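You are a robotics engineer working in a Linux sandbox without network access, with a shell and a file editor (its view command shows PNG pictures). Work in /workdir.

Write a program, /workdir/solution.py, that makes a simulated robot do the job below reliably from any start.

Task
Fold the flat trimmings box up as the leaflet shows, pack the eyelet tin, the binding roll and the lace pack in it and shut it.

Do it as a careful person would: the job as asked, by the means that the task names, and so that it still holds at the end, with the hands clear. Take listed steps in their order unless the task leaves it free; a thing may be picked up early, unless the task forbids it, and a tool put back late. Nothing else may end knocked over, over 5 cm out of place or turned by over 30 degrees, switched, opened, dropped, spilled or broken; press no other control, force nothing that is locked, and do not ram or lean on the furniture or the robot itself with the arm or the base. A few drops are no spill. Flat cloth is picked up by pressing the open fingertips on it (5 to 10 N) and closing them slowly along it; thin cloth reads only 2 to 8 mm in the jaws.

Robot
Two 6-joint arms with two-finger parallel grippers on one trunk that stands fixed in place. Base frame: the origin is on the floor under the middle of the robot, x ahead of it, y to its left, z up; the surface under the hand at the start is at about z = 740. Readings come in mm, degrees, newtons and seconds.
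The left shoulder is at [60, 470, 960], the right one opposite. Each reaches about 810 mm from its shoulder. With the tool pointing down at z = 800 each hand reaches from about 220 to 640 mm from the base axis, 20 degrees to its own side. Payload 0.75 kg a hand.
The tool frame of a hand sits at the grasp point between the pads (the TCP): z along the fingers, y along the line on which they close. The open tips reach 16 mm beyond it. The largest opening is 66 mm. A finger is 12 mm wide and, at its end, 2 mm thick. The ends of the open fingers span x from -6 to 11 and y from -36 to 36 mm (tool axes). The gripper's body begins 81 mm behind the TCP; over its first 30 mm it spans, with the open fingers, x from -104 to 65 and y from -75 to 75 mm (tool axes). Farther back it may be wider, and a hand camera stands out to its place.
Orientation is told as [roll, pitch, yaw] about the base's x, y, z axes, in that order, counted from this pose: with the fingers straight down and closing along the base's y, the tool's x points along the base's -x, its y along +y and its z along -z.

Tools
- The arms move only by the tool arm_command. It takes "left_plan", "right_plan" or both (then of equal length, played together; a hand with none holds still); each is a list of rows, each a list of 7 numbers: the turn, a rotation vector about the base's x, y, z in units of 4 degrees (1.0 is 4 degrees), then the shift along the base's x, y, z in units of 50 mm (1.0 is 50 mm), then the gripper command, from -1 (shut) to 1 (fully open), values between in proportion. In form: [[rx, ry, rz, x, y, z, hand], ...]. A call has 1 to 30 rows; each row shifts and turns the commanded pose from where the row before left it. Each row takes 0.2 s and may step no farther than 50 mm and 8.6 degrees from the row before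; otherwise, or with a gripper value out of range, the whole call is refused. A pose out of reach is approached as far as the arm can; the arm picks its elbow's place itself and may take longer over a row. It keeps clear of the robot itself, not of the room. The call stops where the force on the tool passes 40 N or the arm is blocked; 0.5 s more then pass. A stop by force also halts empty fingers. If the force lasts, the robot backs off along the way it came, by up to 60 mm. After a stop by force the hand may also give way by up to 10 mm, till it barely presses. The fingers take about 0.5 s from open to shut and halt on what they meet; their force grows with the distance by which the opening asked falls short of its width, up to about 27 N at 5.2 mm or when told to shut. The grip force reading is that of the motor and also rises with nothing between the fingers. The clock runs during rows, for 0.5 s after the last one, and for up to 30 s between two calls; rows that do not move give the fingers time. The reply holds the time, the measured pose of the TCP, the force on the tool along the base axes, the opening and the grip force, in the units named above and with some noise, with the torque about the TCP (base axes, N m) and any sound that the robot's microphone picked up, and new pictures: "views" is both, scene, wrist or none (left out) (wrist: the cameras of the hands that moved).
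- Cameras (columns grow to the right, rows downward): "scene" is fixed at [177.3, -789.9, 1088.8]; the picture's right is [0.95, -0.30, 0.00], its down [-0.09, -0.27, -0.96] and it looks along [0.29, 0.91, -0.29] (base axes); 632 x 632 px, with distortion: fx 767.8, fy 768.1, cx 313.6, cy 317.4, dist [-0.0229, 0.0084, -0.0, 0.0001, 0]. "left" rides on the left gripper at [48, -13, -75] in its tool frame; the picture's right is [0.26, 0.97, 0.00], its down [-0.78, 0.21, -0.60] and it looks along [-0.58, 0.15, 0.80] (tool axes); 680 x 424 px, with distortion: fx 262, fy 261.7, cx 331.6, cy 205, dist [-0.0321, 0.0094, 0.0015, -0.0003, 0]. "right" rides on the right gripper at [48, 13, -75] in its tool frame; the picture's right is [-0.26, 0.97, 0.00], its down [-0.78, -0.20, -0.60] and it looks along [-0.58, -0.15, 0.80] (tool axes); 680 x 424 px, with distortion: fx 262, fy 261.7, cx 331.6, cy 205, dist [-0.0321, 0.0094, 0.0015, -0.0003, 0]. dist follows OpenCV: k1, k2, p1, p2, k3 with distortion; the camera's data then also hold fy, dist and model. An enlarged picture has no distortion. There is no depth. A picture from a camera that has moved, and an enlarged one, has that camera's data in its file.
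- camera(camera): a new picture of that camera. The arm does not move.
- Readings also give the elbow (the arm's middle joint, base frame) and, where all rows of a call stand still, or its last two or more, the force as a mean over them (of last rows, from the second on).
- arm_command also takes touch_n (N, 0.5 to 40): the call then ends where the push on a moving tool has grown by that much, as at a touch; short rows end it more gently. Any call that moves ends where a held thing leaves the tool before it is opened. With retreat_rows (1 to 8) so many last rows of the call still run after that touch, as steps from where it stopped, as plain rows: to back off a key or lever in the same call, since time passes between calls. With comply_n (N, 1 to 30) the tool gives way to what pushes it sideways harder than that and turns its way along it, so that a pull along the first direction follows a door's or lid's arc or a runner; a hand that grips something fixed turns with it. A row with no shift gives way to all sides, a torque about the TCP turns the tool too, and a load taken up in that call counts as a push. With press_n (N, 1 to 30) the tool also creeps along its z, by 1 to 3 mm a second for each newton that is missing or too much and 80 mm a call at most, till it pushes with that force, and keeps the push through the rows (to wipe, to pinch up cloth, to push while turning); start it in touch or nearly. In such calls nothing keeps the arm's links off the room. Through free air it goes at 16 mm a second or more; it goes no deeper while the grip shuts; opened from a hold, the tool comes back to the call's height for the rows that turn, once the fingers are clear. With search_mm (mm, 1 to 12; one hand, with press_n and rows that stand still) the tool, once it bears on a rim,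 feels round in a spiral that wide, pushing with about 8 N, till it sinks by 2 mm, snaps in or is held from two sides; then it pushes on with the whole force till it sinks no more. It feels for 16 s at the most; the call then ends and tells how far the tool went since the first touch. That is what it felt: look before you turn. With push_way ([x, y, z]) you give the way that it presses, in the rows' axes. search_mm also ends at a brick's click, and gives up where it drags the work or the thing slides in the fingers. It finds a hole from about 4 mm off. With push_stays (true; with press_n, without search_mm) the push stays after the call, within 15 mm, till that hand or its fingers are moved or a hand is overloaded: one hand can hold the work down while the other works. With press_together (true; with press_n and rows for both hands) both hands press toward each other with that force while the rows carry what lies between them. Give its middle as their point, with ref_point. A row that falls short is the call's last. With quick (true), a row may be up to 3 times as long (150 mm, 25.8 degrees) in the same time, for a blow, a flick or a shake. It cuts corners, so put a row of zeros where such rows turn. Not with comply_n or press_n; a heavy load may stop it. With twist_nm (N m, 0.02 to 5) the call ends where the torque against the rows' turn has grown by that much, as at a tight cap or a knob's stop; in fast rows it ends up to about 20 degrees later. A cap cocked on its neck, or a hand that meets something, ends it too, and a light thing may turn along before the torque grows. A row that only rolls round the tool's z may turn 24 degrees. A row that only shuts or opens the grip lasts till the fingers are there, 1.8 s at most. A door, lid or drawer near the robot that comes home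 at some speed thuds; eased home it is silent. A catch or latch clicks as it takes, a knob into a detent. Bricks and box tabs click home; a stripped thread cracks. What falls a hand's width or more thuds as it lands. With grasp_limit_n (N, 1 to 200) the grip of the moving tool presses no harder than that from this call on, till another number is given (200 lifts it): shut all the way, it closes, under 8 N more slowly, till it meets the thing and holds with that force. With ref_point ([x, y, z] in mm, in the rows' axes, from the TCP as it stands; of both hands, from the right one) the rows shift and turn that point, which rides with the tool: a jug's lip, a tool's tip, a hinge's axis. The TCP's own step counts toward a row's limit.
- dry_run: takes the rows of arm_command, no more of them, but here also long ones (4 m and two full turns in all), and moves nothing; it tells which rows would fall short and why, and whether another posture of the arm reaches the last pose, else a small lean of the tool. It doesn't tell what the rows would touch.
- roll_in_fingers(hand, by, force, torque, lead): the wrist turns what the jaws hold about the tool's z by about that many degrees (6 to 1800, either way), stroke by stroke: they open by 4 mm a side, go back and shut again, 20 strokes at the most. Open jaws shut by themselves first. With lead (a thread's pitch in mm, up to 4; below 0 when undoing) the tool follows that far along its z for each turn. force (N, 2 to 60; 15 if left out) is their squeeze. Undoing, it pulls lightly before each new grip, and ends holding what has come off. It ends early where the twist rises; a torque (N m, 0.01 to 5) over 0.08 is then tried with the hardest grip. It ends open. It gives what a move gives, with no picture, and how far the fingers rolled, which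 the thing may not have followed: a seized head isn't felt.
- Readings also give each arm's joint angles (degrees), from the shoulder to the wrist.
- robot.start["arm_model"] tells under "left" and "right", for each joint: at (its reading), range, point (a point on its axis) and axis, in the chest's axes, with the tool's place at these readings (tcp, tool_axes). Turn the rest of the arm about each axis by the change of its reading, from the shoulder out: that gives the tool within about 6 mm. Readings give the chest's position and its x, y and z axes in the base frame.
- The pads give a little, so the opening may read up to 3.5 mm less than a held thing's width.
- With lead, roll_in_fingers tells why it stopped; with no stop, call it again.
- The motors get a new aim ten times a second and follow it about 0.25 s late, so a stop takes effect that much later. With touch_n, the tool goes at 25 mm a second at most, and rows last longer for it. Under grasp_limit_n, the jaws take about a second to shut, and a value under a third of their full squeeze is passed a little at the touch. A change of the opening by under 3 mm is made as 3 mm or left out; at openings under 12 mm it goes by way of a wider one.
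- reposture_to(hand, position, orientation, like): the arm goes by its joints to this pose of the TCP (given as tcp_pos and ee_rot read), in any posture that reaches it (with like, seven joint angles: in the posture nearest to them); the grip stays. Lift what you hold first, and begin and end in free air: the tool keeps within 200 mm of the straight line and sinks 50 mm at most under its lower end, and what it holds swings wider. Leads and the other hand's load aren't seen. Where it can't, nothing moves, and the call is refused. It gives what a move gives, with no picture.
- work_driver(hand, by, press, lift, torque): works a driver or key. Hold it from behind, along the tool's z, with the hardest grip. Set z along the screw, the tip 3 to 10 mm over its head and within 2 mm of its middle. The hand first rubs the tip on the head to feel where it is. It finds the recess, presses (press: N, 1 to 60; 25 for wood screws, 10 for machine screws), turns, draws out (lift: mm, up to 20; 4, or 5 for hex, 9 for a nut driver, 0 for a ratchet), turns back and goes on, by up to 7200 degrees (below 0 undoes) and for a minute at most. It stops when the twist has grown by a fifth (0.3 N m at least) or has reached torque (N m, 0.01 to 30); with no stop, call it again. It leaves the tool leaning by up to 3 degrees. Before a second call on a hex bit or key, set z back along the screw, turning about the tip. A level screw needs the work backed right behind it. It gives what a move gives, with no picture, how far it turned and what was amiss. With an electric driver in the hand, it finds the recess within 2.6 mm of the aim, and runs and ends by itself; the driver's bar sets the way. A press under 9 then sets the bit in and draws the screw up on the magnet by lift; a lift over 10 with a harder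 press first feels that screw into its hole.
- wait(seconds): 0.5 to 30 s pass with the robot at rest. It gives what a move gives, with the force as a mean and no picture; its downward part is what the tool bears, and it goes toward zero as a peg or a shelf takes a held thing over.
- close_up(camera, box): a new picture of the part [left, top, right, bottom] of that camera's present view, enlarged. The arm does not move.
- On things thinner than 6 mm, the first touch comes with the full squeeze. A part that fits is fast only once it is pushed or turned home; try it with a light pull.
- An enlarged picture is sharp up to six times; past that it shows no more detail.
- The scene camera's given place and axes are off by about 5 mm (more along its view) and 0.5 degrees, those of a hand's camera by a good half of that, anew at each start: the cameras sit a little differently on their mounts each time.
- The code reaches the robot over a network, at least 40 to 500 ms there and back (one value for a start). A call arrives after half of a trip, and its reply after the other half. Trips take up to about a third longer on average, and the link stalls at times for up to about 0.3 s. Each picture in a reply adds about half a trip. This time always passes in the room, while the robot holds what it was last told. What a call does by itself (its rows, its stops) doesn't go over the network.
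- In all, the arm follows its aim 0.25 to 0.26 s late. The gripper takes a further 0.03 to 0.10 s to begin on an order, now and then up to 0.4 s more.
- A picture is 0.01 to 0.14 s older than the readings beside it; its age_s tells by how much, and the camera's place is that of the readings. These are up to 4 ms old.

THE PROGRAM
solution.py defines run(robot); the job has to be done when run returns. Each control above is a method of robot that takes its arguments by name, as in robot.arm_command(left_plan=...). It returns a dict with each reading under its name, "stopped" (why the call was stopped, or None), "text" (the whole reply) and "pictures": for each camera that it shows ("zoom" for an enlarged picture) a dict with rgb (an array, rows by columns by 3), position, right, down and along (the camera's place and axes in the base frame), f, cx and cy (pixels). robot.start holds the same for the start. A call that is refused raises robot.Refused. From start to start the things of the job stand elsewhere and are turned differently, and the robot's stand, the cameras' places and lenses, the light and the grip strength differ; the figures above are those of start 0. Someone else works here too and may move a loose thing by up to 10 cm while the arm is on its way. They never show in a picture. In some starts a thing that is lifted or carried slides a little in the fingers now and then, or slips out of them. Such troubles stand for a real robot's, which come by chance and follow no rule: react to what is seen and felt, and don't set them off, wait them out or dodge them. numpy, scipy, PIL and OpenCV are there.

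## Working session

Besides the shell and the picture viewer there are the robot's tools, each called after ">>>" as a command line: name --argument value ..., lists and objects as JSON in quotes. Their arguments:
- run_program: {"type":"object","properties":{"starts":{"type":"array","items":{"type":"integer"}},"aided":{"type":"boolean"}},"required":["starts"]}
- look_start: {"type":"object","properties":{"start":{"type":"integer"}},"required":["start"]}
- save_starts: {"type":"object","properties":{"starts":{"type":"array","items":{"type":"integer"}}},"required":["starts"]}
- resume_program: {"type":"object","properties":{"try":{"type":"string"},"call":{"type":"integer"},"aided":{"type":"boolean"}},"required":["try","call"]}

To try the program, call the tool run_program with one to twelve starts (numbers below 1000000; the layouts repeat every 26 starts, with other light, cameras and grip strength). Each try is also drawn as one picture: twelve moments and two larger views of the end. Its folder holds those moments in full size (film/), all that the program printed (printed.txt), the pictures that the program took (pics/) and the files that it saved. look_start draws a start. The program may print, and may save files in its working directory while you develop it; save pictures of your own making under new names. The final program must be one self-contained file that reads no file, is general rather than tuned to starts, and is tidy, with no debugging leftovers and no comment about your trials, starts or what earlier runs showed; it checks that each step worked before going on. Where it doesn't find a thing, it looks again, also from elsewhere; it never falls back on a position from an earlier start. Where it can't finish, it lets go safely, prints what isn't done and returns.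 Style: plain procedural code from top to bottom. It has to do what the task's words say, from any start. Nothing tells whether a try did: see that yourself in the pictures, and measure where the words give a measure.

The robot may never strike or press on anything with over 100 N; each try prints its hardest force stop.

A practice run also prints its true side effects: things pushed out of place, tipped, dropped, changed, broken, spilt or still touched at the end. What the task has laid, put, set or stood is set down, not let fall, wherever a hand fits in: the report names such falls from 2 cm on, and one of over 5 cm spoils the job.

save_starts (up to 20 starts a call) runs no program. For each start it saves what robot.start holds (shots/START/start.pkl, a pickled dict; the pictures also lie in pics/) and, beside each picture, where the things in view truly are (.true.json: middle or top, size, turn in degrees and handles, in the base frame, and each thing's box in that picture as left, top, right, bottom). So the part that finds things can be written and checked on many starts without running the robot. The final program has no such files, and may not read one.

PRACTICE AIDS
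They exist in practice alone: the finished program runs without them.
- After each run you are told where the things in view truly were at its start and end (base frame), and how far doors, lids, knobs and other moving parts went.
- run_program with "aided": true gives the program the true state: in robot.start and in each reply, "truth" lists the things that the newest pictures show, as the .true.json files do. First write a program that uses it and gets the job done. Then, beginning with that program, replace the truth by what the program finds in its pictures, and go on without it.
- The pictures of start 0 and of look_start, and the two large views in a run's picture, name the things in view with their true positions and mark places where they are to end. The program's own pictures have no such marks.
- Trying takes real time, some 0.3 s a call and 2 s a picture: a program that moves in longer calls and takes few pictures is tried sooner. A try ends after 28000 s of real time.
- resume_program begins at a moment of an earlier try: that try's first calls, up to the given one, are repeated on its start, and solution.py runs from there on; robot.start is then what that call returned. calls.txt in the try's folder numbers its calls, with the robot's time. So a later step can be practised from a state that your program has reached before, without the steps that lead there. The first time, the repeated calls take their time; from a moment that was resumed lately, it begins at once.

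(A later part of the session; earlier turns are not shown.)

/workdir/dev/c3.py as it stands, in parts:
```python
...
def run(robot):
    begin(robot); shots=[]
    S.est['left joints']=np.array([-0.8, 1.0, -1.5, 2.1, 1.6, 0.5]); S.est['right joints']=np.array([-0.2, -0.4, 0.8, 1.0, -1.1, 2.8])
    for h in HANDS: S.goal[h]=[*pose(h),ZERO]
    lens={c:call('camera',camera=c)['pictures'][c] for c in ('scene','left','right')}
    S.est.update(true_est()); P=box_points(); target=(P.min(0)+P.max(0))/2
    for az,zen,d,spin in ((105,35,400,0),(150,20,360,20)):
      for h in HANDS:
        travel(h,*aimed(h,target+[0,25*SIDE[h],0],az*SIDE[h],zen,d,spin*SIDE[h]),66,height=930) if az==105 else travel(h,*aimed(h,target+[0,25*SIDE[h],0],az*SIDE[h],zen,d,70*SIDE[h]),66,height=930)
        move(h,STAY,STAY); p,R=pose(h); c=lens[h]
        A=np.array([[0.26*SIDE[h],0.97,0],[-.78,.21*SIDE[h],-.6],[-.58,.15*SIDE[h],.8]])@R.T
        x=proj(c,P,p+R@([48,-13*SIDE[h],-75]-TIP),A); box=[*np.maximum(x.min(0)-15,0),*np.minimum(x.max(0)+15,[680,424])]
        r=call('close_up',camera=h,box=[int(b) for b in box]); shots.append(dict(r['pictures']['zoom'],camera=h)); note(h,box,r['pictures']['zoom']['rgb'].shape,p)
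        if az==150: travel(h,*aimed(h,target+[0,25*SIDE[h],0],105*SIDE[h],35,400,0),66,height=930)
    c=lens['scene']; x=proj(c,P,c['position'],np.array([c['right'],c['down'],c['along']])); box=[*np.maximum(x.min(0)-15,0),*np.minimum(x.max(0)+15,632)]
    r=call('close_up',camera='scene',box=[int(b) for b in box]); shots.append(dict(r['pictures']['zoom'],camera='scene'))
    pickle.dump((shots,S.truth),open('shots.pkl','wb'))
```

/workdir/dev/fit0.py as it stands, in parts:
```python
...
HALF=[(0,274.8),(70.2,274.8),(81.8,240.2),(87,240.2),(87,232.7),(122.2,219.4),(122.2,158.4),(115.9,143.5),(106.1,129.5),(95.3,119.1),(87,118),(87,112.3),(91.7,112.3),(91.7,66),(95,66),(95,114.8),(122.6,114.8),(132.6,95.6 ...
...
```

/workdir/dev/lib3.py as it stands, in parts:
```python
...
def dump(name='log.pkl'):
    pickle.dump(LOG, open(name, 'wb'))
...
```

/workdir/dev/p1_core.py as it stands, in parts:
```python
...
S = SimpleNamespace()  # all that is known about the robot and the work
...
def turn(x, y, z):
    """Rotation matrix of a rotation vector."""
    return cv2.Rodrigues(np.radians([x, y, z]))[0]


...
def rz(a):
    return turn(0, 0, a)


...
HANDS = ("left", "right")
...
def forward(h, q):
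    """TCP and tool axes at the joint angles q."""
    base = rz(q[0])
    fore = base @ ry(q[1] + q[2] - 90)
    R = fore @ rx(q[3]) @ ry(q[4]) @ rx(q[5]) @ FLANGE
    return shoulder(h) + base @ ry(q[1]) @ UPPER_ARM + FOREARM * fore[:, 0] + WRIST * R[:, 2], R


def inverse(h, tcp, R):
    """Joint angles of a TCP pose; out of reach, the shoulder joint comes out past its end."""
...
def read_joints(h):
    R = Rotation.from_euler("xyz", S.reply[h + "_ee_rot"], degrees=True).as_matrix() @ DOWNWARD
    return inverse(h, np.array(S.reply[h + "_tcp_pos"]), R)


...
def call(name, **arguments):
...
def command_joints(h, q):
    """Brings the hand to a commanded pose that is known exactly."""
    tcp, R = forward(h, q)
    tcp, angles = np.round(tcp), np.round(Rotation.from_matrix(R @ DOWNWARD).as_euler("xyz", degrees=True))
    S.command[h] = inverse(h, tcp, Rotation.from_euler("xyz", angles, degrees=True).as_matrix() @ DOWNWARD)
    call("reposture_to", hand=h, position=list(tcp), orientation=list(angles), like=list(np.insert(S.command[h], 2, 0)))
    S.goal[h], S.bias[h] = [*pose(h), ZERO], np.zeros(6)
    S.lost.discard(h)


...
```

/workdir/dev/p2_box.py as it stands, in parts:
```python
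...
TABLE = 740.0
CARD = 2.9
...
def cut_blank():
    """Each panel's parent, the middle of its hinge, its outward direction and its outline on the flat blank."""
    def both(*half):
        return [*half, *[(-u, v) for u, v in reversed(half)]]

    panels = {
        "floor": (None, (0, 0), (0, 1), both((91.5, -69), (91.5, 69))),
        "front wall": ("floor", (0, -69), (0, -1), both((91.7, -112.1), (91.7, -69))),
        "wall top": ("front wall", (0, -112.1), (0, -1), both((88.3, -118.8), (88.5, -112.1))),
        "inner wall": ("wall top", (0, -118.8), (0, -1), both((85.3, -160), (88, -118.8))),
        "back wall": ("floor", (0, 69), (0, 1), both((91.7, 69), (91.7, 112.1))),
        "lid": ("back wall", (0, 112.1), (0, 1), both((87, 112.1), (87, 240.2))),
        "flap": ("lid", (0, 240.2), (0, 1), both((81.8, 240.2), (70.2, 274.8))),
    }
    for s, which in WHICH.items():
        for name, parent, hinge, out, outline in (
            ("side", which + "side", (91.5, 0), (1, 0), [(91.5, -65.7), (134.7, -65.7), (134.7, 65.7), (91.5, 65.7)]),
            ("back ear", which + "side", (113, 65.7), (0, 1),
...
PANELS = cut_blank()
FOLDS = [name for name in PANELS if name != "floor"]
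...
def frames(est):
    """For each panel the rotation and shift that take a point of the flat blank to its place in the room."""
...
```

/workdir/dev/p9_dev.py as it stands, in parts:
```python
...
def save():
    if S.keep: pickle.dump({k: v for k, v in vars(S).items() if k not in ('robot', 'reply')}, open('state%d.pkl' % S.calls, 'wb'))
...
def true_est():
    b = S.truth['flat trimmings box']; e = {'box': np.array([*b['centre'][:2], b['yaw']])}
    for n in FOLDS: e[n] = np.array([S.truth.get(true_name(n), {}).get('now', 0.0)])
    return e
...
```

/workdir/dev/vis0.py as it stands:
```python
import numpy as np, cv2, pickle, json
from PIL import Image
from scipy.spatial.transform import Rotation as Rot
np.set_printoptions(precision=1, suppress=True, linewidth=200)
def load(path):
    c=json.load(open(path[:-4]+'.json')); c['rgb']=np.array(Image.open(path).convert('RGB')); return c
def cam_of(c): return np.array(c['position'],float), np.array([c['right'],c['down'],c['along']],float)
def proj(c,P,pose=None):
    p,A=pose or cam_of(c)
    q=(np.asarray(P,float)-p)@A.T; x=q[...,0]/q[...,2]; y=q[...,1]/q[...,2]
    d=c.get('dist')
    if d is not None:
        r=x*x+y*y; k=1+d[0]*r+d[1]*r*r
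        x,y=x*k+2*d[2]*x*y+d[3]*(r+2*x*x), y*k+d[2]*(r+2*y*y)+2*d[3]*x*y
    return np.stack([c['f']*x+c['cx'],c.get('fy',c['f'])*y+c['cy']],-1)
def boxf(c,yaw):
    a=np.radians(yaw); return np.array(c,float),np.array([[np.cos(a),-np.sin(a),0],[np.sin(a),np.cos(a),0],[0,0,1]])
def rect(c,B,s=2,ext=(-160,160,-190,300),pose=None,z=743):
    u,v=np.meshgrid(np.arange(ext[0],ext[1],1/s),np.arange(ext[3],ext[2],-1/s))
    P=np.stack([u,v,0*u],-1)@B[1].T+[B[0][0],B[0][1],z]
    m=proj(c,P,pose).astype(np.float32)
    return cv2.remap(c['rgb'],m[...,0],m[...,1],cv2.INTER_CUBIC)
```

View /tmp/m.png

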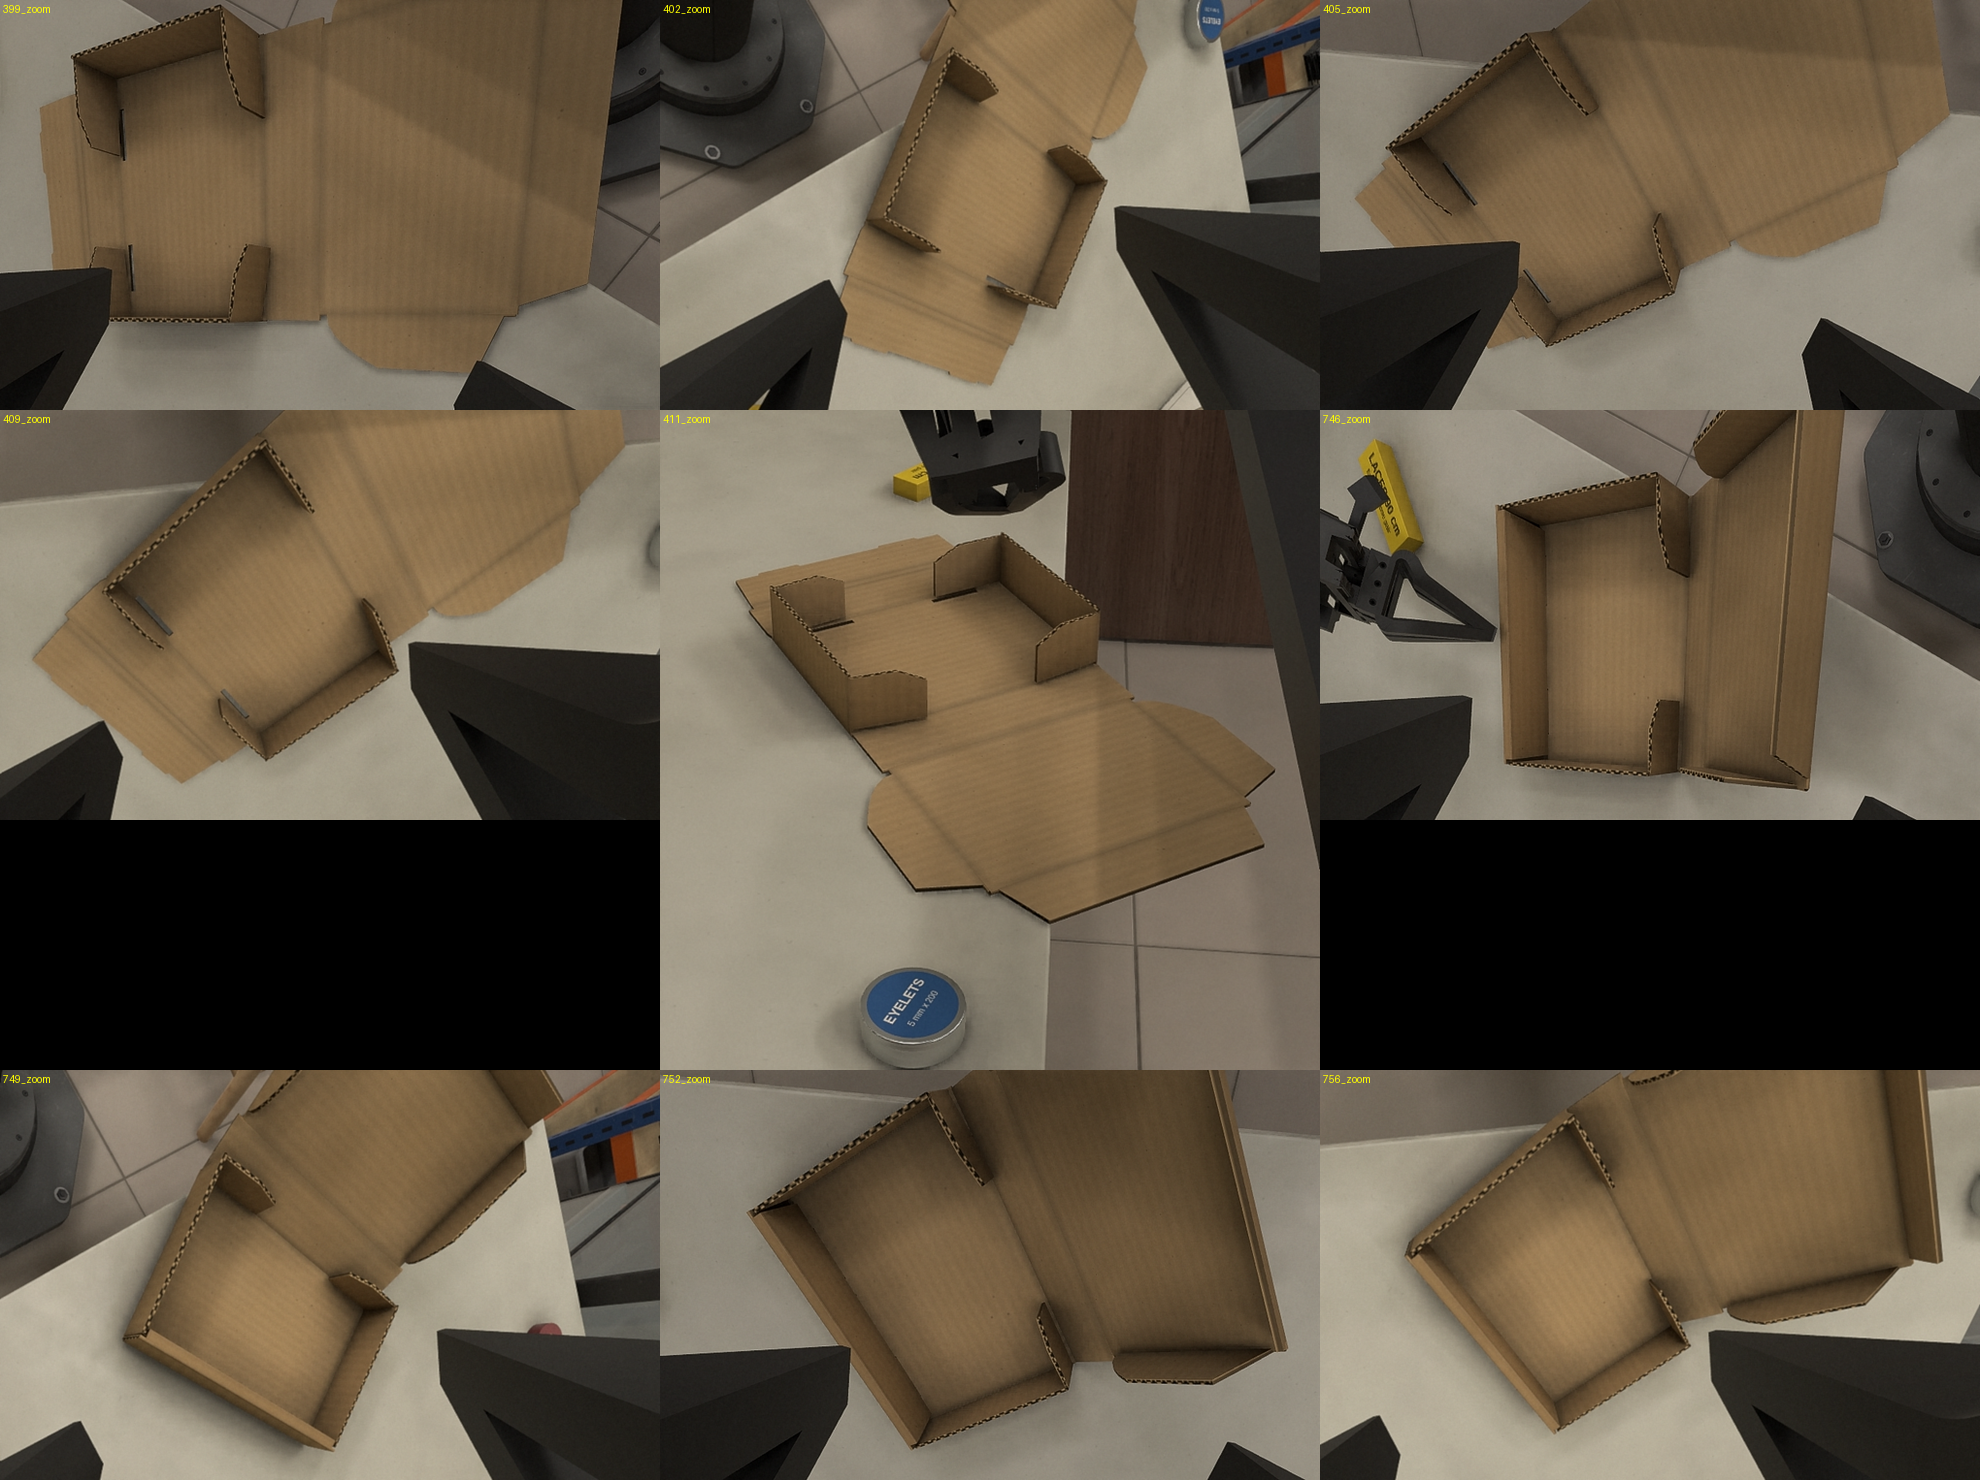

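```bash
cd /workdir/dev; cat > t12.py <<'EOF'
import pickle,json,numpy as np,cv2
from fit0 import HALF
from vis0 import proj,boxf
np.set_printoptions(precision=2,suppress=True,linewidth=200)
for i in range(16):
    st=pickle.load(open(f'../shots/{i}/start.pkl','rb')); T={}
    for c in ('scene','left','right'):
        for t in json.load(open(f'../shots/{i}/pics/000_{c}.true.json'))['things']: T[t['name']]=t
    b=T['flat trimmings box']; B=boxf(b['centre'],b['yaw']); out=[]
    for c in ('scene','left','right'):
        p=st['pictures'][c]; im=cv2.GaussianBlur(p['rgb'].astype(np.float32),(0,0),1)+4; L=im.mean(2); l=np.log(im)
        a=l[...,0]-l[...,2]; g=l[...,1]-(l[...,0]+l[...,2])/2
        br=L>0.7*np.percentile(L,95); a0=np.percentile(a[br],20); tab=br&(abs(a-a0)<0.06); g0=np.median(g[tab]); a0=np.median(a[tab]); L0=np.median(L[tab])
        card=(a>a0+0.35)&(a<a0+1)&(L>0.5*L0)
        out+=[a0,g0,L0,np.median(a[card])-a0,np.median(g[card])-g0,np.median(L[card])/L0]
    print(i,np.array(out))
for r in ('084_start8','084_start3'):
  shots,_=pickle.load(open(f'../runs/{r}/shots.pkl','rb'))
  for p in shots[::2]:
        im=cv2.GaussianBlur(p['rgb'].astype(np.float32),(0,0),1)+4; L=im.mean(2); l=np.log(im)
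        a=l[...,0]-l[...,2]; g=l[...,1]-(l[...,0]+l[...,2])/2
        br=L>0.7*np.percentile(L,95); a0=np.percentile(a[br],20); tab=br&(abs(a-a0)<0.06); g0=np.median(g[tab]); a0=np.median(a[tab]); L0=np.median(L[tab])
        card=(a>a0+0.35)&(a<a0+1)&(L>0.5*L0)
        print(p['camera'],np.array([a0,g0,L0,np.median(a[card])-a0,np.median(g[card])-g0,np.median(L[card])/L0]))
shots,_=pickle.load(open('../runs/086_start15/shots.pkl','rb'))
def at(k,x,y):
    im=shots[k]['rgb'][y-2:y+3,x-2:x+3].reshape(-1,3).mean(0)+4; l=np.log(im); return np.array([im.mean(),l[0]-l[2],l[1]-(l[0]+l[2])/2])
print('table',at(0,150,350),'floor',at(0,300,280),'inner',at(0,275,105),'ear',at(0,365,130),'lid',at(2,480,150),'pack',at(0,65,45),'finger',at(0,60,350),'base',at(0,620,100),'tiles',at(0,600,230))
EOF
python3 t12.py
```

```text
0 [  0.05   0.04 142.87   0.39   0.04   0.74   0.09   0.03 174.82   0.39   0.05   0.77   0.09   0.05 159.54   0.38   0.05   0.84]
1 [  0.15   0.05 171.96   0.39   0.05   0.78   0.14   0.04 145.46   0.39   0.06   0.8    0.13   0.05 180.23   0.37   0.05   0.83]
2 [  0.04   0.03 166.35   0.38   0.04   0.78   0.     0.03 190.57   0.38   0.05   0.73   0.08   0.02 183.05   0.39   0.04   0.68]
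3 [  0.11   0.04 185.     0.39   0.04   0.79   0.06   0.03 179.04   0.39   0.05   0.74   0.06   0.04 159.74   0.38   0.04   0.91]
4 [  0.18   0.03 153.21   0.39   0.05   0.84   0.16   0.04 184.4    0.39   0.05   0.78   0.17   0.03 152.7    0.39   0.05   0.78]
5 [  0.01   0.04 165.98   0.38   0.04   0.84   0.1    0.03 209.18   0.38   0.05   0.78  -0.     0.03 167.73   0.38   0.04   0.81]
6 [  0.15   0.05 144.26   0.4    0.04   0.76   0.11   0.05 139.64   0.41   0.05   0.77   0.11   0.04 145.25   0.39   0.04   0.75]
7 [  0.02   0.03 183.15   0.37   0.05   0.77  -0.     0.04 174.88   0.37   0.05   0.77  -0.09   0.05 156.45   0.36   0.04   0.81]
8 [  0.05   0.04 156.53   0.39   0.05   0.76   0.07   0.04 170.32   0.39   0.05   0.73   0.     0.04 152.17   0.38   0.05   0.79]
9 [ -0.01   0.04 133.66   0.39   0.04   0.73   0.05   0.03 164.34   0.38   0.04   0.82  -0.01   0.04 148.18   0.38   0.04   0.79]
10 [  0.17   0.04 144.46   0.39   0.04   0.76   0.16   0.04 163.59   0.39   0.05   0.8    0.17   0.05 132.2    0.4    0.05   0.82]
11 [  0.05   0.03 158.41   0.39   0.04   0.77  -0.02   0.04 146.74   0.39   0.04   0.77  -0.01   0.05 139.28   0.38   0.04   0.82]
12 [  0.05   0.05 184.91   0.39   0.05   0.77   0.15   0.03 182.22   0.39   0.05   0.73   0.16   0.04 186.85   0.37   0.05   0.85]
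13 [  0.01   0.02 146.21   0.39   0.04   0.73   0.06   0.04 157.7    0.4    0.04   0.72   0.08   0.04 153.24   0.39   0.04   0.78]
14 [  0.05   0.05 137.8    0.39   0.04   0.73   0.1    0.04 117.49   0.4    0.04   0.8    0.06   0.05 144.09   0.38   0.04   0.8 ]
15 [  0.17   0.04 160.51   0.39   0.04   0.77   0.14   0.03 136.28   0.4    0.05   0.79   0.17   0.04 159.49   0.39   0.04   0.78]
left [  0.07   0.04 164.77   0.4    0.05   0.72]
left [  0.08   0.05 149.54   0.38   0.05   0.78]
left [  0.08   0.04 158.68   0.38   0.05   0.81]
left [  0.08   0.05 162.49   0.39   0.04   0.75]
left [  0.07   0.04 177.56   0.39   0.05   0.73]
right [  0.     0.04 160.8    0.38   0.05   0.84]
right [  0.     0.04 159.61   0.38   0.05   0.79]
right [ -0.     0.04 149.93   0.38   0.05   0.78]
right [  0.     0.04 174.72   0.37   0.05   0.76]
scene [  0.05   0.04 158.37   0.39   0.05   0.74]
left [  0.06   0.03 162.11   0.39   0.05   0.77]
left [  0.07   0.04 158.97   0.39   0.05   0.8 ]
left [  0.07   0.03 179.23   0.39   0.05   0.78]
left [  0.07   0.04 152.16   0.38   0.04   0.86]
left [  0.06   0.03 169.29   0.39   0.05   0.78]
right [  0.06   0.04 157.7    0.38   0.05   0.86]
right [  0.06   0.03 167.83   0.38   0.05   0.78]
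right [  0.06   0.04 166.02   0.38   0.05   0.85]
right [  0.05   0.04 185.86   0.38   0.05   0.78]
scene [  0.11   0.04 184.39   0.39   0.04   0.8 ]
table [37.84  0.21  0.03] floor [114.25   0.57   0.07] inner [51.59  0.73  0.09] ear [42.97  0.77  0.09] lid [87.57  0.59  0.07] pack [95.76  1.39  0.5 ] finger [32.37  0.18  0.03] base [41.09  0.08  0.  ] tiles [63.96  0.26  0.02]
```

```bash
cd /workdir/dev; cat > p3_vision.py <<'EOF'
# ---------------------------------------------------------------- pictures

def picture_axes(picture):
    return np.array([picture["right"], picture["down"], picture["along"]], float)


def tints(rgb):
    """Brightness, warmth (red against blue) and greenness; the last two don't change with shading."""
    image = cv2.GaussianBlur(rgb.astype(np.float32), (0, 0), 0.6) + 4
    red, green, blue = np.log(image).transpose(2, 0, 1)
    return image.mean(2), red - blue, green - (red + blue) / 2


def learn_camera(camera, picture):
    """Notes a camera's lens, its mount and its colour cast, which the pale table shows."""
    light, warmth, green = tints(picture["rgb"])
    bright = light > 0.7 * np.percentile(light, 95)
    pale = bright & (abs(warmth - np.percentile(warmth[bright], 20)) < 0.06)
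    lens = SimpleNamespace(picture=picture, light=np.median(light[pale]), warmth=np.median(warmth[pale]), green=np.median(green[pale]))
    if camera in HANDS:
        tcp, R = forward(camera, read_joints(camera))
        lens.offset, lens.axes = (picture["position"] - tcp) @ R, picture_axes(picture) @ R
    S.lens[camera] = lens


def camera_pose(view, est):
    error = est[view.camera + " camera"]
    if view.camera == "scene":
        return view.picture["position"] + error[:3], picture_axes(view.picture) @ turn(*error[3:])
    tcp, R = forward(view.camera, view.joints + est[view.camera + " joints"])
    lens = S.lens[view.camera]
    return tcp + R @ (lens.offset + error[:3]), lens.axes @ turn(*error[3:]) @ R.T


def project(picture, eye, axes, points):
    q = (points - eye) @ axes.T
    x, y = q[..., 0] / np.maximum(q[..., 2], 1), q[..., 1] / np.maximum(q[..., 2], 1)
    if picture.get("dist") is not None:
        k1, k2, p1, p2 = picture["dist"][:4]
        r = np.minimum(x * x + y * y, 4)
        k = 1 + k1 * r + k2 * r * r
        x, y = x * k + 2 * p1 * x * y + p2 * (r + 2 * x * x), y * k + p1 * (r + 2 * y * y) + 2 * p2 * x * y
    return np.stack([picture["f"] * x + picture["cx"], picture.get("fy", picture["f"]) * y + picture["cy"]], -1)


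def sample(image, xy, outside=0):
    xy = np.clip(xy, -9, 9999).astype(np.float32)
    return cv2.remap(image, xy[..., 0], xy[..., 1], cv2.INTER_LINEAR, borderValue=outside)


def disc(size):
    return cv2.getStructuringElement(cv2.MORPH_ELLIPSE, (int(size) // 2 * 2 + 1,) * 2)


def study(camera, picture):
    """A picture with its maps: card, dark cut edges, and what hides the card (the robot and the things)."""
    lens = S.lens[camera]
    view = SimpleNamespace(camera=camera, picture=picture)
    if camera in HANDS:
        R = picture_axes(picture).T @ lens.axes
        view.joints = inverse(camera, picture["position"] - R @ lens.offset, R)
    view.scale = picture["f"] / norm(picture["position"] - at(0, 0))
    light, warmth, green = tints(picture["rgb"])
    view.light, view.warmth, view.green = light / lens.light, warmth - lens.warmth, green - lens.green
    foreign = (view.green > 0.24) | (view.green < -0.06) | (view.warmth < -0.25)
    dark = (view.light < 0.45) & (cv2.blur(view.warmth, (3, 3)) < 0.22)
    blocked = cv2.morphologyEx((dark | foreign).astype(np.uint8), cv2.MORPH_OPEN, disc(max(4, 4 * view.scale)))
    view.blocked = cv2.dilate(blocked, disc(5)).astype(np.float32)
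    view.card = np.clip((view.warmth - 0.05) / 0.3, 0, 1) * (1 - view.blocked)
    ridges = cv2.morphologyEx(np.log(light), cv2.MORPH_BLACKHAT, disc(max(5, 6 * view.scale)))
    view.cuts = np.clip(cv2.GaussianBlur(ridges, (0, 0), max(0.5, 0.8 * view.scale)) / 0.4, 0, None) * (1 - view.blocked)
    view.vote = cv2.resize(2 * view.card - 1 + view.blocked, None, fx=0.5, fy=0.5, interpolation=cv2.INTER_AREA)
    return view


def full_view(camera):
    return study(camera, call("camera", camera=camera)["pictures"][camera])


def close_view(camera, points, margin=25):
    """An enlarged picture of the part of a camera's view that holds the points."""
    lens = S.lens[camera].picture
    eye, axes = camera_pose(SimpleNamespace(camera=camera, picture=lens, joints=camera in HANDS and read_joints(camera)), S.est)
    xy = project(lens, eye, axes, points)
    pad, size = margin * lens["f"] / norm(points.mean(0) - eye), np.array(lens["rgb"].shape[1::-1])
    low, high = np.clip(xy.min(0) - pad, 0, size - 60), np.clip(xy.max(0) + pad, 60, size)
    return study(camera, call("close_up", camera=camera, box=[int(x) for x in (*low, *high)])["pictures"]["zoom"])


# ---------------------------------------------------------------- fitting the box to pictures

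def outward_normals(outline):
    along = np.roll(outline, -1, 0) - outline
    return along[:, ::-1] * [1, -1] / norm(along, axis=1)[:, None]


def rim_samples():
    """Points along the panels' edges, with their panel, their outward normal and whether they lie on a hinge."""
    rows = []
    for index, (name, panel) in enumerate(PANELS.items()):
        for a, b, n in zip(panel.outline, np.roll(panel.outline, -1, 0), outward_normals(panel.outline)):
            count = int(norm(b - a) / 4)
            for p in a + (b - a) * (np.arange(count)[:, None] + 0.5) / max(count, 1):
                joined = [other for other, x in PANELS.items()
                          if cv2.pointPolygonTest(x.outline.astype(np.float32), tuple(p + 0.6 * n), False) > 0]
                on_tab = name == "inner wall" and p[1] < -159 and 29 < abs(p[0]) < 71
                if joined in ([], [panel.parent]) and not on_tab:
                    rows.append((*p, CARD / 2, *n, 0, index, bool(joined)))
    rows = np.array(rows)
    return SimpleNamespace(point=rows[:, :3], normal=rows[:, 3:6], panel=rows[:, 6].astype(int), hinge=rows[:, 7] > 0)


RIM = rim_samples()
BOUNDS = [(n := outward_normals(panel.outline), (n * panel.outline).sum(1)) for panel in PANELS.values()]


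def stacked(est):
    return [np.array(x) for x in zip(*frames(est).values())]


def first_card(placed, eye, points):
    """The part of the way from the eye to each point at which its ray first meets a panel."""
    nearest = np.full(len(points), np.inf)
    for R, t, (normals, limits) in zip(*placed, BOUNDS):
        start, rays = (eye - t) @ R, (points - eye) @ R
        part = (CARD / 2 - start[2]) / (rays[:, 2] + 1e-9)
        inside = ((start[:2] + part[:, None] * rays[:, :2]) @ normals.T < limits).all(1) & (part > 0)
        nearest = np.where(inside, np.minimum(nearest, part), nearest)
    return nearest


def expected_edges(view, est, panels=None):
    """The cut edges and the stretches of outline that a view should show."""
    placed, (eye, axes) = stacked(est), camera_pose(view, est)
    chosen = np.arange(len(RIM.panel)) if panels is None else np.flatnonzero(np.isin(RIM.panel, panels))
    R, hinge = placed[0][RIM.panel[chosen]], RIM.hinge[chosen]
    p = np.einsum("nij,nj->ni", R, RIM.point[chosen]) + placed[1][RIM.panel[chosen]]
    normal, face, distance = np.einsum("nij,nj->ni", R, RIM.normal[chosen]), R[:, :, 2], norm(p - eye, axis=1)
    ray, tangent = (p - eye) / distance[:, None], np.cross(normal, face)
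    across = np.cross(ray, tangent)
    slant = norm(across, axis=1)
    across /= slant[:, None] + 1e-9
    half = CARD / 2 * np.where(hinge, 1, abs((face * across).sum(1)))[:, None]
    cover = first_card(placed, eye, np.r_[p, p + (half + 2) * across, p - (half + 2) * across]).reshape(3, -1)
    shown = (cover[0] > 1 - 4 / distance) & (slant > 0.4) & ((p - eye) @ axes[2] > 0.45 * distance)
    facing = np.where(hinge, 0, -(ray * normal).sum(1))
    outline = shown & (facing < 0.35)
    kinds = ((0, shown & (facing >= 0.35)), (1, outline & np.isinf(cover[1])), (-1, outline & np.isinf(cover[2])))
    i = np.concatenate([np.flatnonzero(mask) for _, mask in kinds])
    side = np.concatenate([np.full(mask.sum(), s) for s, mask in kinds])[:, None]
    offset, out = side * half[i] * across[i], np.where(side < 0, -1, 1) * across[i]
    xy, beside, ahead = project(view.picture, eye, axes, p[i] + offset + np.array([0 * out, out, tangent[i]]))
    seen = (sample(view.blocked, xy[None], 1)[0] < 0.01) if len(i) else np.zeros(0, bool)
    return SimpleNamespace(sample=chosen[i][seen], cut=side[seen, 0] == 0, offset=offset[seen], xy=xy[seen],
                           across=(beside - xy)[seen], along=(ahead - xy)[seen])


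def responses(view, edges, offsets):
    """How much each edge shows at these distances from where it is expected."""
    line = edges.xy[:, None] + offsets[:, None] * edges.across[:, None]
    step = edges.across[:, None] * max(1.2 / view.scale, offsets[1] - offsets[0])
    total = 0
    for shift in (-2, 0, 2):
        xy = line + shift * edges.along[:, None]
        drop = (sample(view.card, xy - step) - sample(view.card, xy + step)) * (sample(view.blocked, xy + step, 1) < 0.01)
        total = total + np.where(edges.cut[:, None], sample(view.cuts, xy), drop) / 3
    return total


def match_edges(view, est, reach):
    """Pairs the expected edges with the strongest ones found within reach of them."""
    edges = expected_edges(view, est)
    if not len(edges.xy):
        return None
    offsets = np.linspace(-reach - 1, reach + 1, 61)
    strength = responses(view, edges, offsets)
    peak = offsets[(np.minimum(strength, 1 + strength / 10) * np.exp(-0.5 * (offsets / reach) ** 2)).argmax(1)]
    near = strength * (abs(offsets - peak[:, None]) < max(2, 2 / view.scale, reach / 12))
    weight = np.maximum(near - near.max(1, keepdims=True) / 2, 0) + 1e-9
    edges.miss = weight @ offsets / weight.sum(1)
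    edges.found = near.max(1) > 0.33
    edges.target = edges.xy + edges.miss[:, None] * edges.across
    square = edges.along[:, ::-1] * [1, -1]
    edges.gauge = square / (square * edges.across).sum(1)[:, None]
    return edges


def misses(views, matches, est):
    R, t = stacked(est)
    points = np.einsum("nij,nj->ni", R[RIM.panel], RIM.point) + t[RIM.panel]
    return np.concatenate([((project(view.picture, *camera_pose(view, est), points[e.sample] + e.offset) - e.target) * e.gauge).sum(1)[e.found]
                           for view, e in zip(views, matches) if e] + [np.zeros(0)])


def refine(views, est, spread, reaches):
    """Moves the estimates named in spread, which tells how far each may be off, till the edges fit."""
    prior = np.concatenate([est[key] for key in spread])
    sigma = np.concatenate([np.broadcast_to(s, est[key].shape) for key, s in spread.items()]).astype(float)
    cuts = np.cumsum([len(est[key]) for key in spread])[:-1]

    def unpack(x):
        return {**est, **dict(zip(spread, np.split(x, cuts)))}

    x = prior.copy()
    for reach in reaches:
        matches = [match_edges(view, unpack(x), reach) for view in views]
        miss = misses(views, matches, unpack(x))
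        slopes = np.array([(misses(views, matches, unpack(x + d)) - miss) / 0.05 for d in 0.05 * np.eye(len(x))]).T
        width, step = max(0.7, reach / 5), np.zeros(len(x))
        for _ in range(6):
            weight = 1 / (1 + ((miss + slopes @ step) / width) ** 2) / (3 * width) ** 2
            step = -np.linalg.solve(slopes.T * weight @ slopes + np.diag(sigma**-2), slopes.T @ (weight * miss) + (x - prior) / sigma**2)
        x = x + step
    return unpack(x)


def agreement(views, est, names=PANELS):
    """The share of the named panels' expected edges that show where they should, and how many are expected."""
    panels = [list(PANELS).index(name) for name in names]
    good = [(e.found & (abs(e.miss) < 1.8))[np.isin(RIM.panel[e.sample], panels)]
            for view in views if (e := match_edges(view, est, 3))]
    good = np.concatenate(good + [np.zeros(0)])
    return good.sum() / (len(good) + 3), len(good)


def overlap(views, est):
    """The area of card, less that of anything else, under the box as estimated."""
    placed, total = frames(est), 0
    corners = [np.c_[np.tile(panel.outline, (2, 1)), np.repeat([0, CARD], len(panel.outline))] @ placed[name][0].T + placed[name][1]
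               for name, panel in PANELS.items()]
    for view in views:
        mask = np.zeros(view.vote.shape, np.uint8)
        xy = np.clip(project(view.picture, *camera_pose(view, est), np.concatenate(corners)), -3000, 3000)
        for polygon in np.split(((xy - 0.5) * 8).astype(np.int32), np.cumsum([len(c) for c in corners])[:-1]):
            cv2.fillConvexPoly(mask, cv2.convexHull(polygon), 1, shift=4)
        total += view.vote[mask > 0].sum() * (2 / view.scale) ** 2
    return total


def beyond(name):
    """A panel and all that hang on it."""
    return [name] + [x for child in FOLDS if PANELS[child].parent == name for x in beyond(child)]


def scan_fold(views, est, name, angles):
    """The estimate with that angle of one fold which the pictures show best."""
    panels = [list(PANELS).index(x) for x in beyond(name)]

    def likeness(trial):
        total = overlap(views, trial) / 25
        for view in views:
            edges = expected_edges(view, trial, panels)
            if len(edges.xy):
                total += (np.minimum(responses(view, edges, np.array([-1.0, 0, 1])).max(1), 0.8) - 0.3).sum()
        return total

    return max([est] + [{**est, name: np.array([float(a)])} for a in angles], key=likeness)


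def slide_box(views, est, steps=(32, 16, 8, 4)):
    """Shifts and turns the estimated box onto the card in the pictures."""
    best = overlap(views, est)
    for step in steps:
        for _ in range(8):
            trials = [{**est, "box": est["box"] + step * np.array(d)}
                      for d in ((1, 0, 0), (-1, 0, 0), (0, 1, 0), (0, -1, 0), (0, 0, 0.35), (0, 0, -0.35))]
            scores = [overlap(views, trial) for trial in trials]
            if max(scores) <= best:
                break
            best, est = max(scores), trials[int(np.argmax(scores))]
    return est


def table_map(view, layer, x, y, z=TABLE, outside=0):
    """A layer of a view as it lies on a level grid."""
    grid = np.stack(np.broadcast_arrays(x[None, :], y[:, None], z), -1)
    eye, axes = camera_pose(view, S.est)
    return np.where((grid - eye) @ axes[2] > 0.45 * norm(grid - eye, axis=2),
                    sample(layer, project(view.picture, eye, axes, grid), outside), outside).astype(np.float32)


def search_blank(views):
    """Where on the table the flat blank matches the card in the pictures best."""
    cell, size = 6, 50
    x, y = np.arange(-150, 950, cell), np.arange(-700, 700, cell)
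    votes = sum(table_map(view, 2 * view.card - 1 + view.blocked, x, y) * (3 if view.camera == "scene" else 1) for view in views)
    best = (-np.inf,)
    for yaw in range(-180, 180, 4):
        stamp = np.zeros((2 * size + 1,) * 2, np.float32)
        for panel in PANELS.values():
            cv2.fillConvexPoly(stamp, np.round(panel.outline @ rz(yaw)[:2, :2].T / cell + size).astype(np.int32), 1)
        _, score, _, (i, j) = cv2.minMaxLoc(cv2.matchTemplate(votes, stamp / stamp.sum(), cv2.TM_CCORR))
        best = max(best, (score, x[i + size], y[j + size], yaw))
    return np.array(best[1:], float)


CALIBRATION = {**{h + " joints": 3 for h in HANDS}, **{h + " camera": [3, 3, 3, 0.35, 0.35, 0.35] for h in HANDS},
               "scene camera": [6, 6, 6, 0.5, 0.5, 0.5], "box": 50}


EOF
cat > off.py <<'EOF'
exec(''.join(open(f).read() for f in ('p1_core.py','p2_box.py','p3_vision.py','p9_dev.py')))
import json
from PIL import Image
def note(*a): print(*a)
def fresh(i):
    st=pickle.load(open(f'../shots/{i}/start.pkl','rb')); S.reply=st; S.lens={}; S.mirror=1
    S.est={'box': np.array([440., 0, 0]), **{n: np.zeros(1) for n in FOLDS}, **{h + ' joints': np.zeros(6) for h in HANDS}, **{c+' camera':np.zeros(6) for c in (*HANDS,'scene')}}
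    for c in (*HANDS,'scene'): learn_camera(c,st['pictures'][c])
    return st
def draw(view,est):
    im=cv2.resize(view.picture['rgb'],None,fx=2,fy=2,interpolation=cv2.INTER_CUBIC); e=match_edges(view,est,3)
    if e:
        for xy,c,f,m in zip(e.xy,e.cut,e.found,e.miss): cv2.circle(im,tuple(int(v*16+4) for v in xy),12,(255,0,0) if not f or abs(m)>1.8 else (0,255,255) if c else (0,255,0),-1,cv2.LINE_AA,3)
    return im
def show(ims,cols,w,out='/tmp/m.png'):
    ims=[cv2.resize(m,(w,int(m.shape[0]*w/m.shape[1])),interpolation=cv2.INTER_AREA) for m in ims]; rows=[ims[i:i+cols] for i in range(0,len(ims),cols)]
    W=np.zeros((sum(max(m.shape[0] for m in r) for r in rows),w*cols,3),np.uint8); y=0
    for r in rows:
        for i,m in enumerate(r): W[y:y+m.shape[0],i*w:i*w+w]=m
        y+=max(m.shape[0] for m in r)
    Image.fromarray(W).save(out)
EOF
cat > t13.py <<'EOF'
exec(open('off.py').read())
np.set_printoptions(precision=2)
for i in (2,3,8,11,14,15):
    st=fresh(i); shots,S.truth=pickle.load(open(f'../runs/084_start{i}/shots.pkl','rb')); t=time.time()
    views=[study(s['camera'],s) for s in shots]; t1=time.time()
    first=[study(c,st['pictures'][c]) for c in (*HANDS,'scene')]
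    S.est['box']=search_blank([views[8],views[17],views[18]]); S.mirror=1 if abs(S.est['box'][2])<90 else -1; b0=S.est['box']; t2=time.time()
    est=refine(views,S.est,CALIBRATION,(50,40,30,20,12,7,4,3,3)); t3=time.time()
    print(i,true_est()['box'],b0,est['box'],'t',round(t1-t,1),round(t2-t1,1),round(t3-t2,1),agreement(views,est))
    for k in CALIBRATION: print('   ',k,est[k]) if k!='box' else 0
    M=[match_edges(v,est,3) for v in views]
    print('    rms',np.array([np.median(abs(e.miss[e.found])) for e in M]),'bias sil',np.median(np.concatenate([e.miss[e.found&~e.cut] for e in M])))
    pickle.dump(est,open(f'/tmp/est{i}.pkl','wb'))
    if i==8: show([draw(v,est) for v in (views[2],views[5],views[16],views[18])],2,960)
EOF
python3 t13.py
```

```text
2 [368.   9. 159.] [354.   2. 160.] [367.03  11.39 159.48] t 0.5 0.2 3.3 (np.float64(0.8782452999104745), 4465)
    left joints [ 1.55 -0.53  0.59 -2.48  1.84  0.66]
    right joints [-0.24 -0.24  0.41  2.29 -1.78  0.77]
    left camera [-0.34  2.29 -2.21 -0.27 -0.09  0.02]
    right camera [ 2.42  2.1  -4.27 -0.02  0.47  0.01]
    scene camera [-6.76  2.56  2.84 -0.13 -0.04 -0.75]
    rms [0.58 0.5  0.43 0.49 0.22 0.27 0.39 0.55 0.33 0.74 0.45 0.28 0.35 0.16 0.21 0.31 0.28 0.56 0.3 ] bias sil -0.13418488455136052
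3 [426. -73.   7.] [438. -70.   8.] [429.37 -71.56   6.83] t 0.6 0.1 3.2 (np.float64(0.8889830508474577), 4717)
    left joints [ 0.19  0.33 -0.82 -0.34  0.7  -3.73]
    right joints [ 0.09  0.25 -0.89 -0.24  0.59  0.64]
    left camera [-0.58 -2.1  -3.35  0.36  0.03  0.03]
    right camera [ 4.71  2.34 -1.87  0.16 -0.01  0.  ]
    scene camera [ 1.98 -4.81 -0.22  0.17 -0.26  0.42]
    rms [0.35 0.32 0.23 0.33 0.19 0.24 0.25 0.32 0.37 0.35 0.36 0.26 0.36 0.22 0.18 0.48 0.36 0.34 0.22] bias sil -0.07095200697623719
8 [ 448.  152. -176.] [ 444.  128. -176.] [ 448.85  150.74 -176.01] t 0.4 0.2 3.3 (np.float64(0.8435465768799102), 4452)
    left joints [-1.4   0.04 -0.11  3.63 -0.93  1.84]
    right joints [ 0.87  0.02  0.06 -2.88 -0.63 -0.24]
    left camera [ 1.19  1.76 -0.63 -0.1   0.16  0.  ]
    right camera [-3.03  2.71 -0.73  0.03  0.04  0.04]
    scene camera [-1.76  9.87 -1.53 -0.24  0.81 -0.4 ]
    rms [0.45 0.3  0.32 0.38 0.29 0.43 0.35 0.26 0.32 0.33 0.36 0.48 0.26 0.23 0.38 0.27 0.18 0.69 0.21] bias sil -0.08247833126339908
11 [ 432.   -6. -155.] [ 432.   -4. -156.] [ 430.33   -9.22 -155.63] t 0.4 0.2 2.3 (np.float64(0.8984674329501916), 4695)
    left joints [ 0.54 -0.29  0.49 -2.07 -0.65 -2.37]
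    right joints [-2.17 -0.47  0.42  4.48  1.84 -2.99]
    left camera [ 0.35  0.27 -0.17  0.05  0.36  0.04]
    right camera [-1.96 -1.59  0.69  0.14 -0.06  0.03]
    scene camera [ 3.    0.05  3.74  0.12 -0.29  0.33]
    rms [1.04 0.28 0.39 0.24 0.21 0.29 0.33 0.34 0.63 0.77 0.27 0.7  0.39 0.32 0.3  0.22 0.62 0.36 0.31] bias sil -0.12917400607996202
14 [ 480. -144.   19.] [ 468. -160.   20.] [ 480.55 -143.64   18.78] t 0.3 0.1 2.5 (np.float64(0.8724406224406225), 4881)
    left joints [-1.37  0.49 -0.62  3.73 -0.25  2.16]
    right joints [-0.3  -0.29  0.29  0.61 -0.4  -3.  ]
    left camera [ 4.09 -0.04 -3.75  0.01 -0.07 -0.02]
    right camera [-1.29 -1.52  0.02  0.09  0.33  0.03]
    scene camera [-2.32 -2.49  4.08 -0.29  0.53  0.05]
    rms [0.28 0.21 0.3  0.33 0.13 0.24 0.33 0.27 0.4  0.41 0.36 0.24 0.24 0.21 0.38 0.23 0.46 0.43 0.23] bias sil -0.05725431898457033
15 [474. -16. -10.] [480. -34.  -8.] [474.61 -12.27  -9.41] t 0.4 0.2 3.0 (np.float64(0.8560493302147565), 4700)
    left joints [-0.46  0.46 -0.5   1.95  1.13  0.37]
    right joints [ 0.05 -0.17  0.05  0.88 -0.57  2.83]
    left camera [-1.85  0.3   0.71 -0.21  0.04 -0.01]
    right camera [-0.98  0.02  1.24  0.15  0.34 -0.03]
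    scene camera [-4.32 10.71  1.56 -0.39  0.36  0.17]
    rms [0.46 0.45 0.32 0.24 0.33 0.28 0.42 0.37 0.4  0.61 0.36 0.3  0.37 0.37 0.38 0.38 0.41 0.28 0.2 ] bias sil -0.11644804372830952
```

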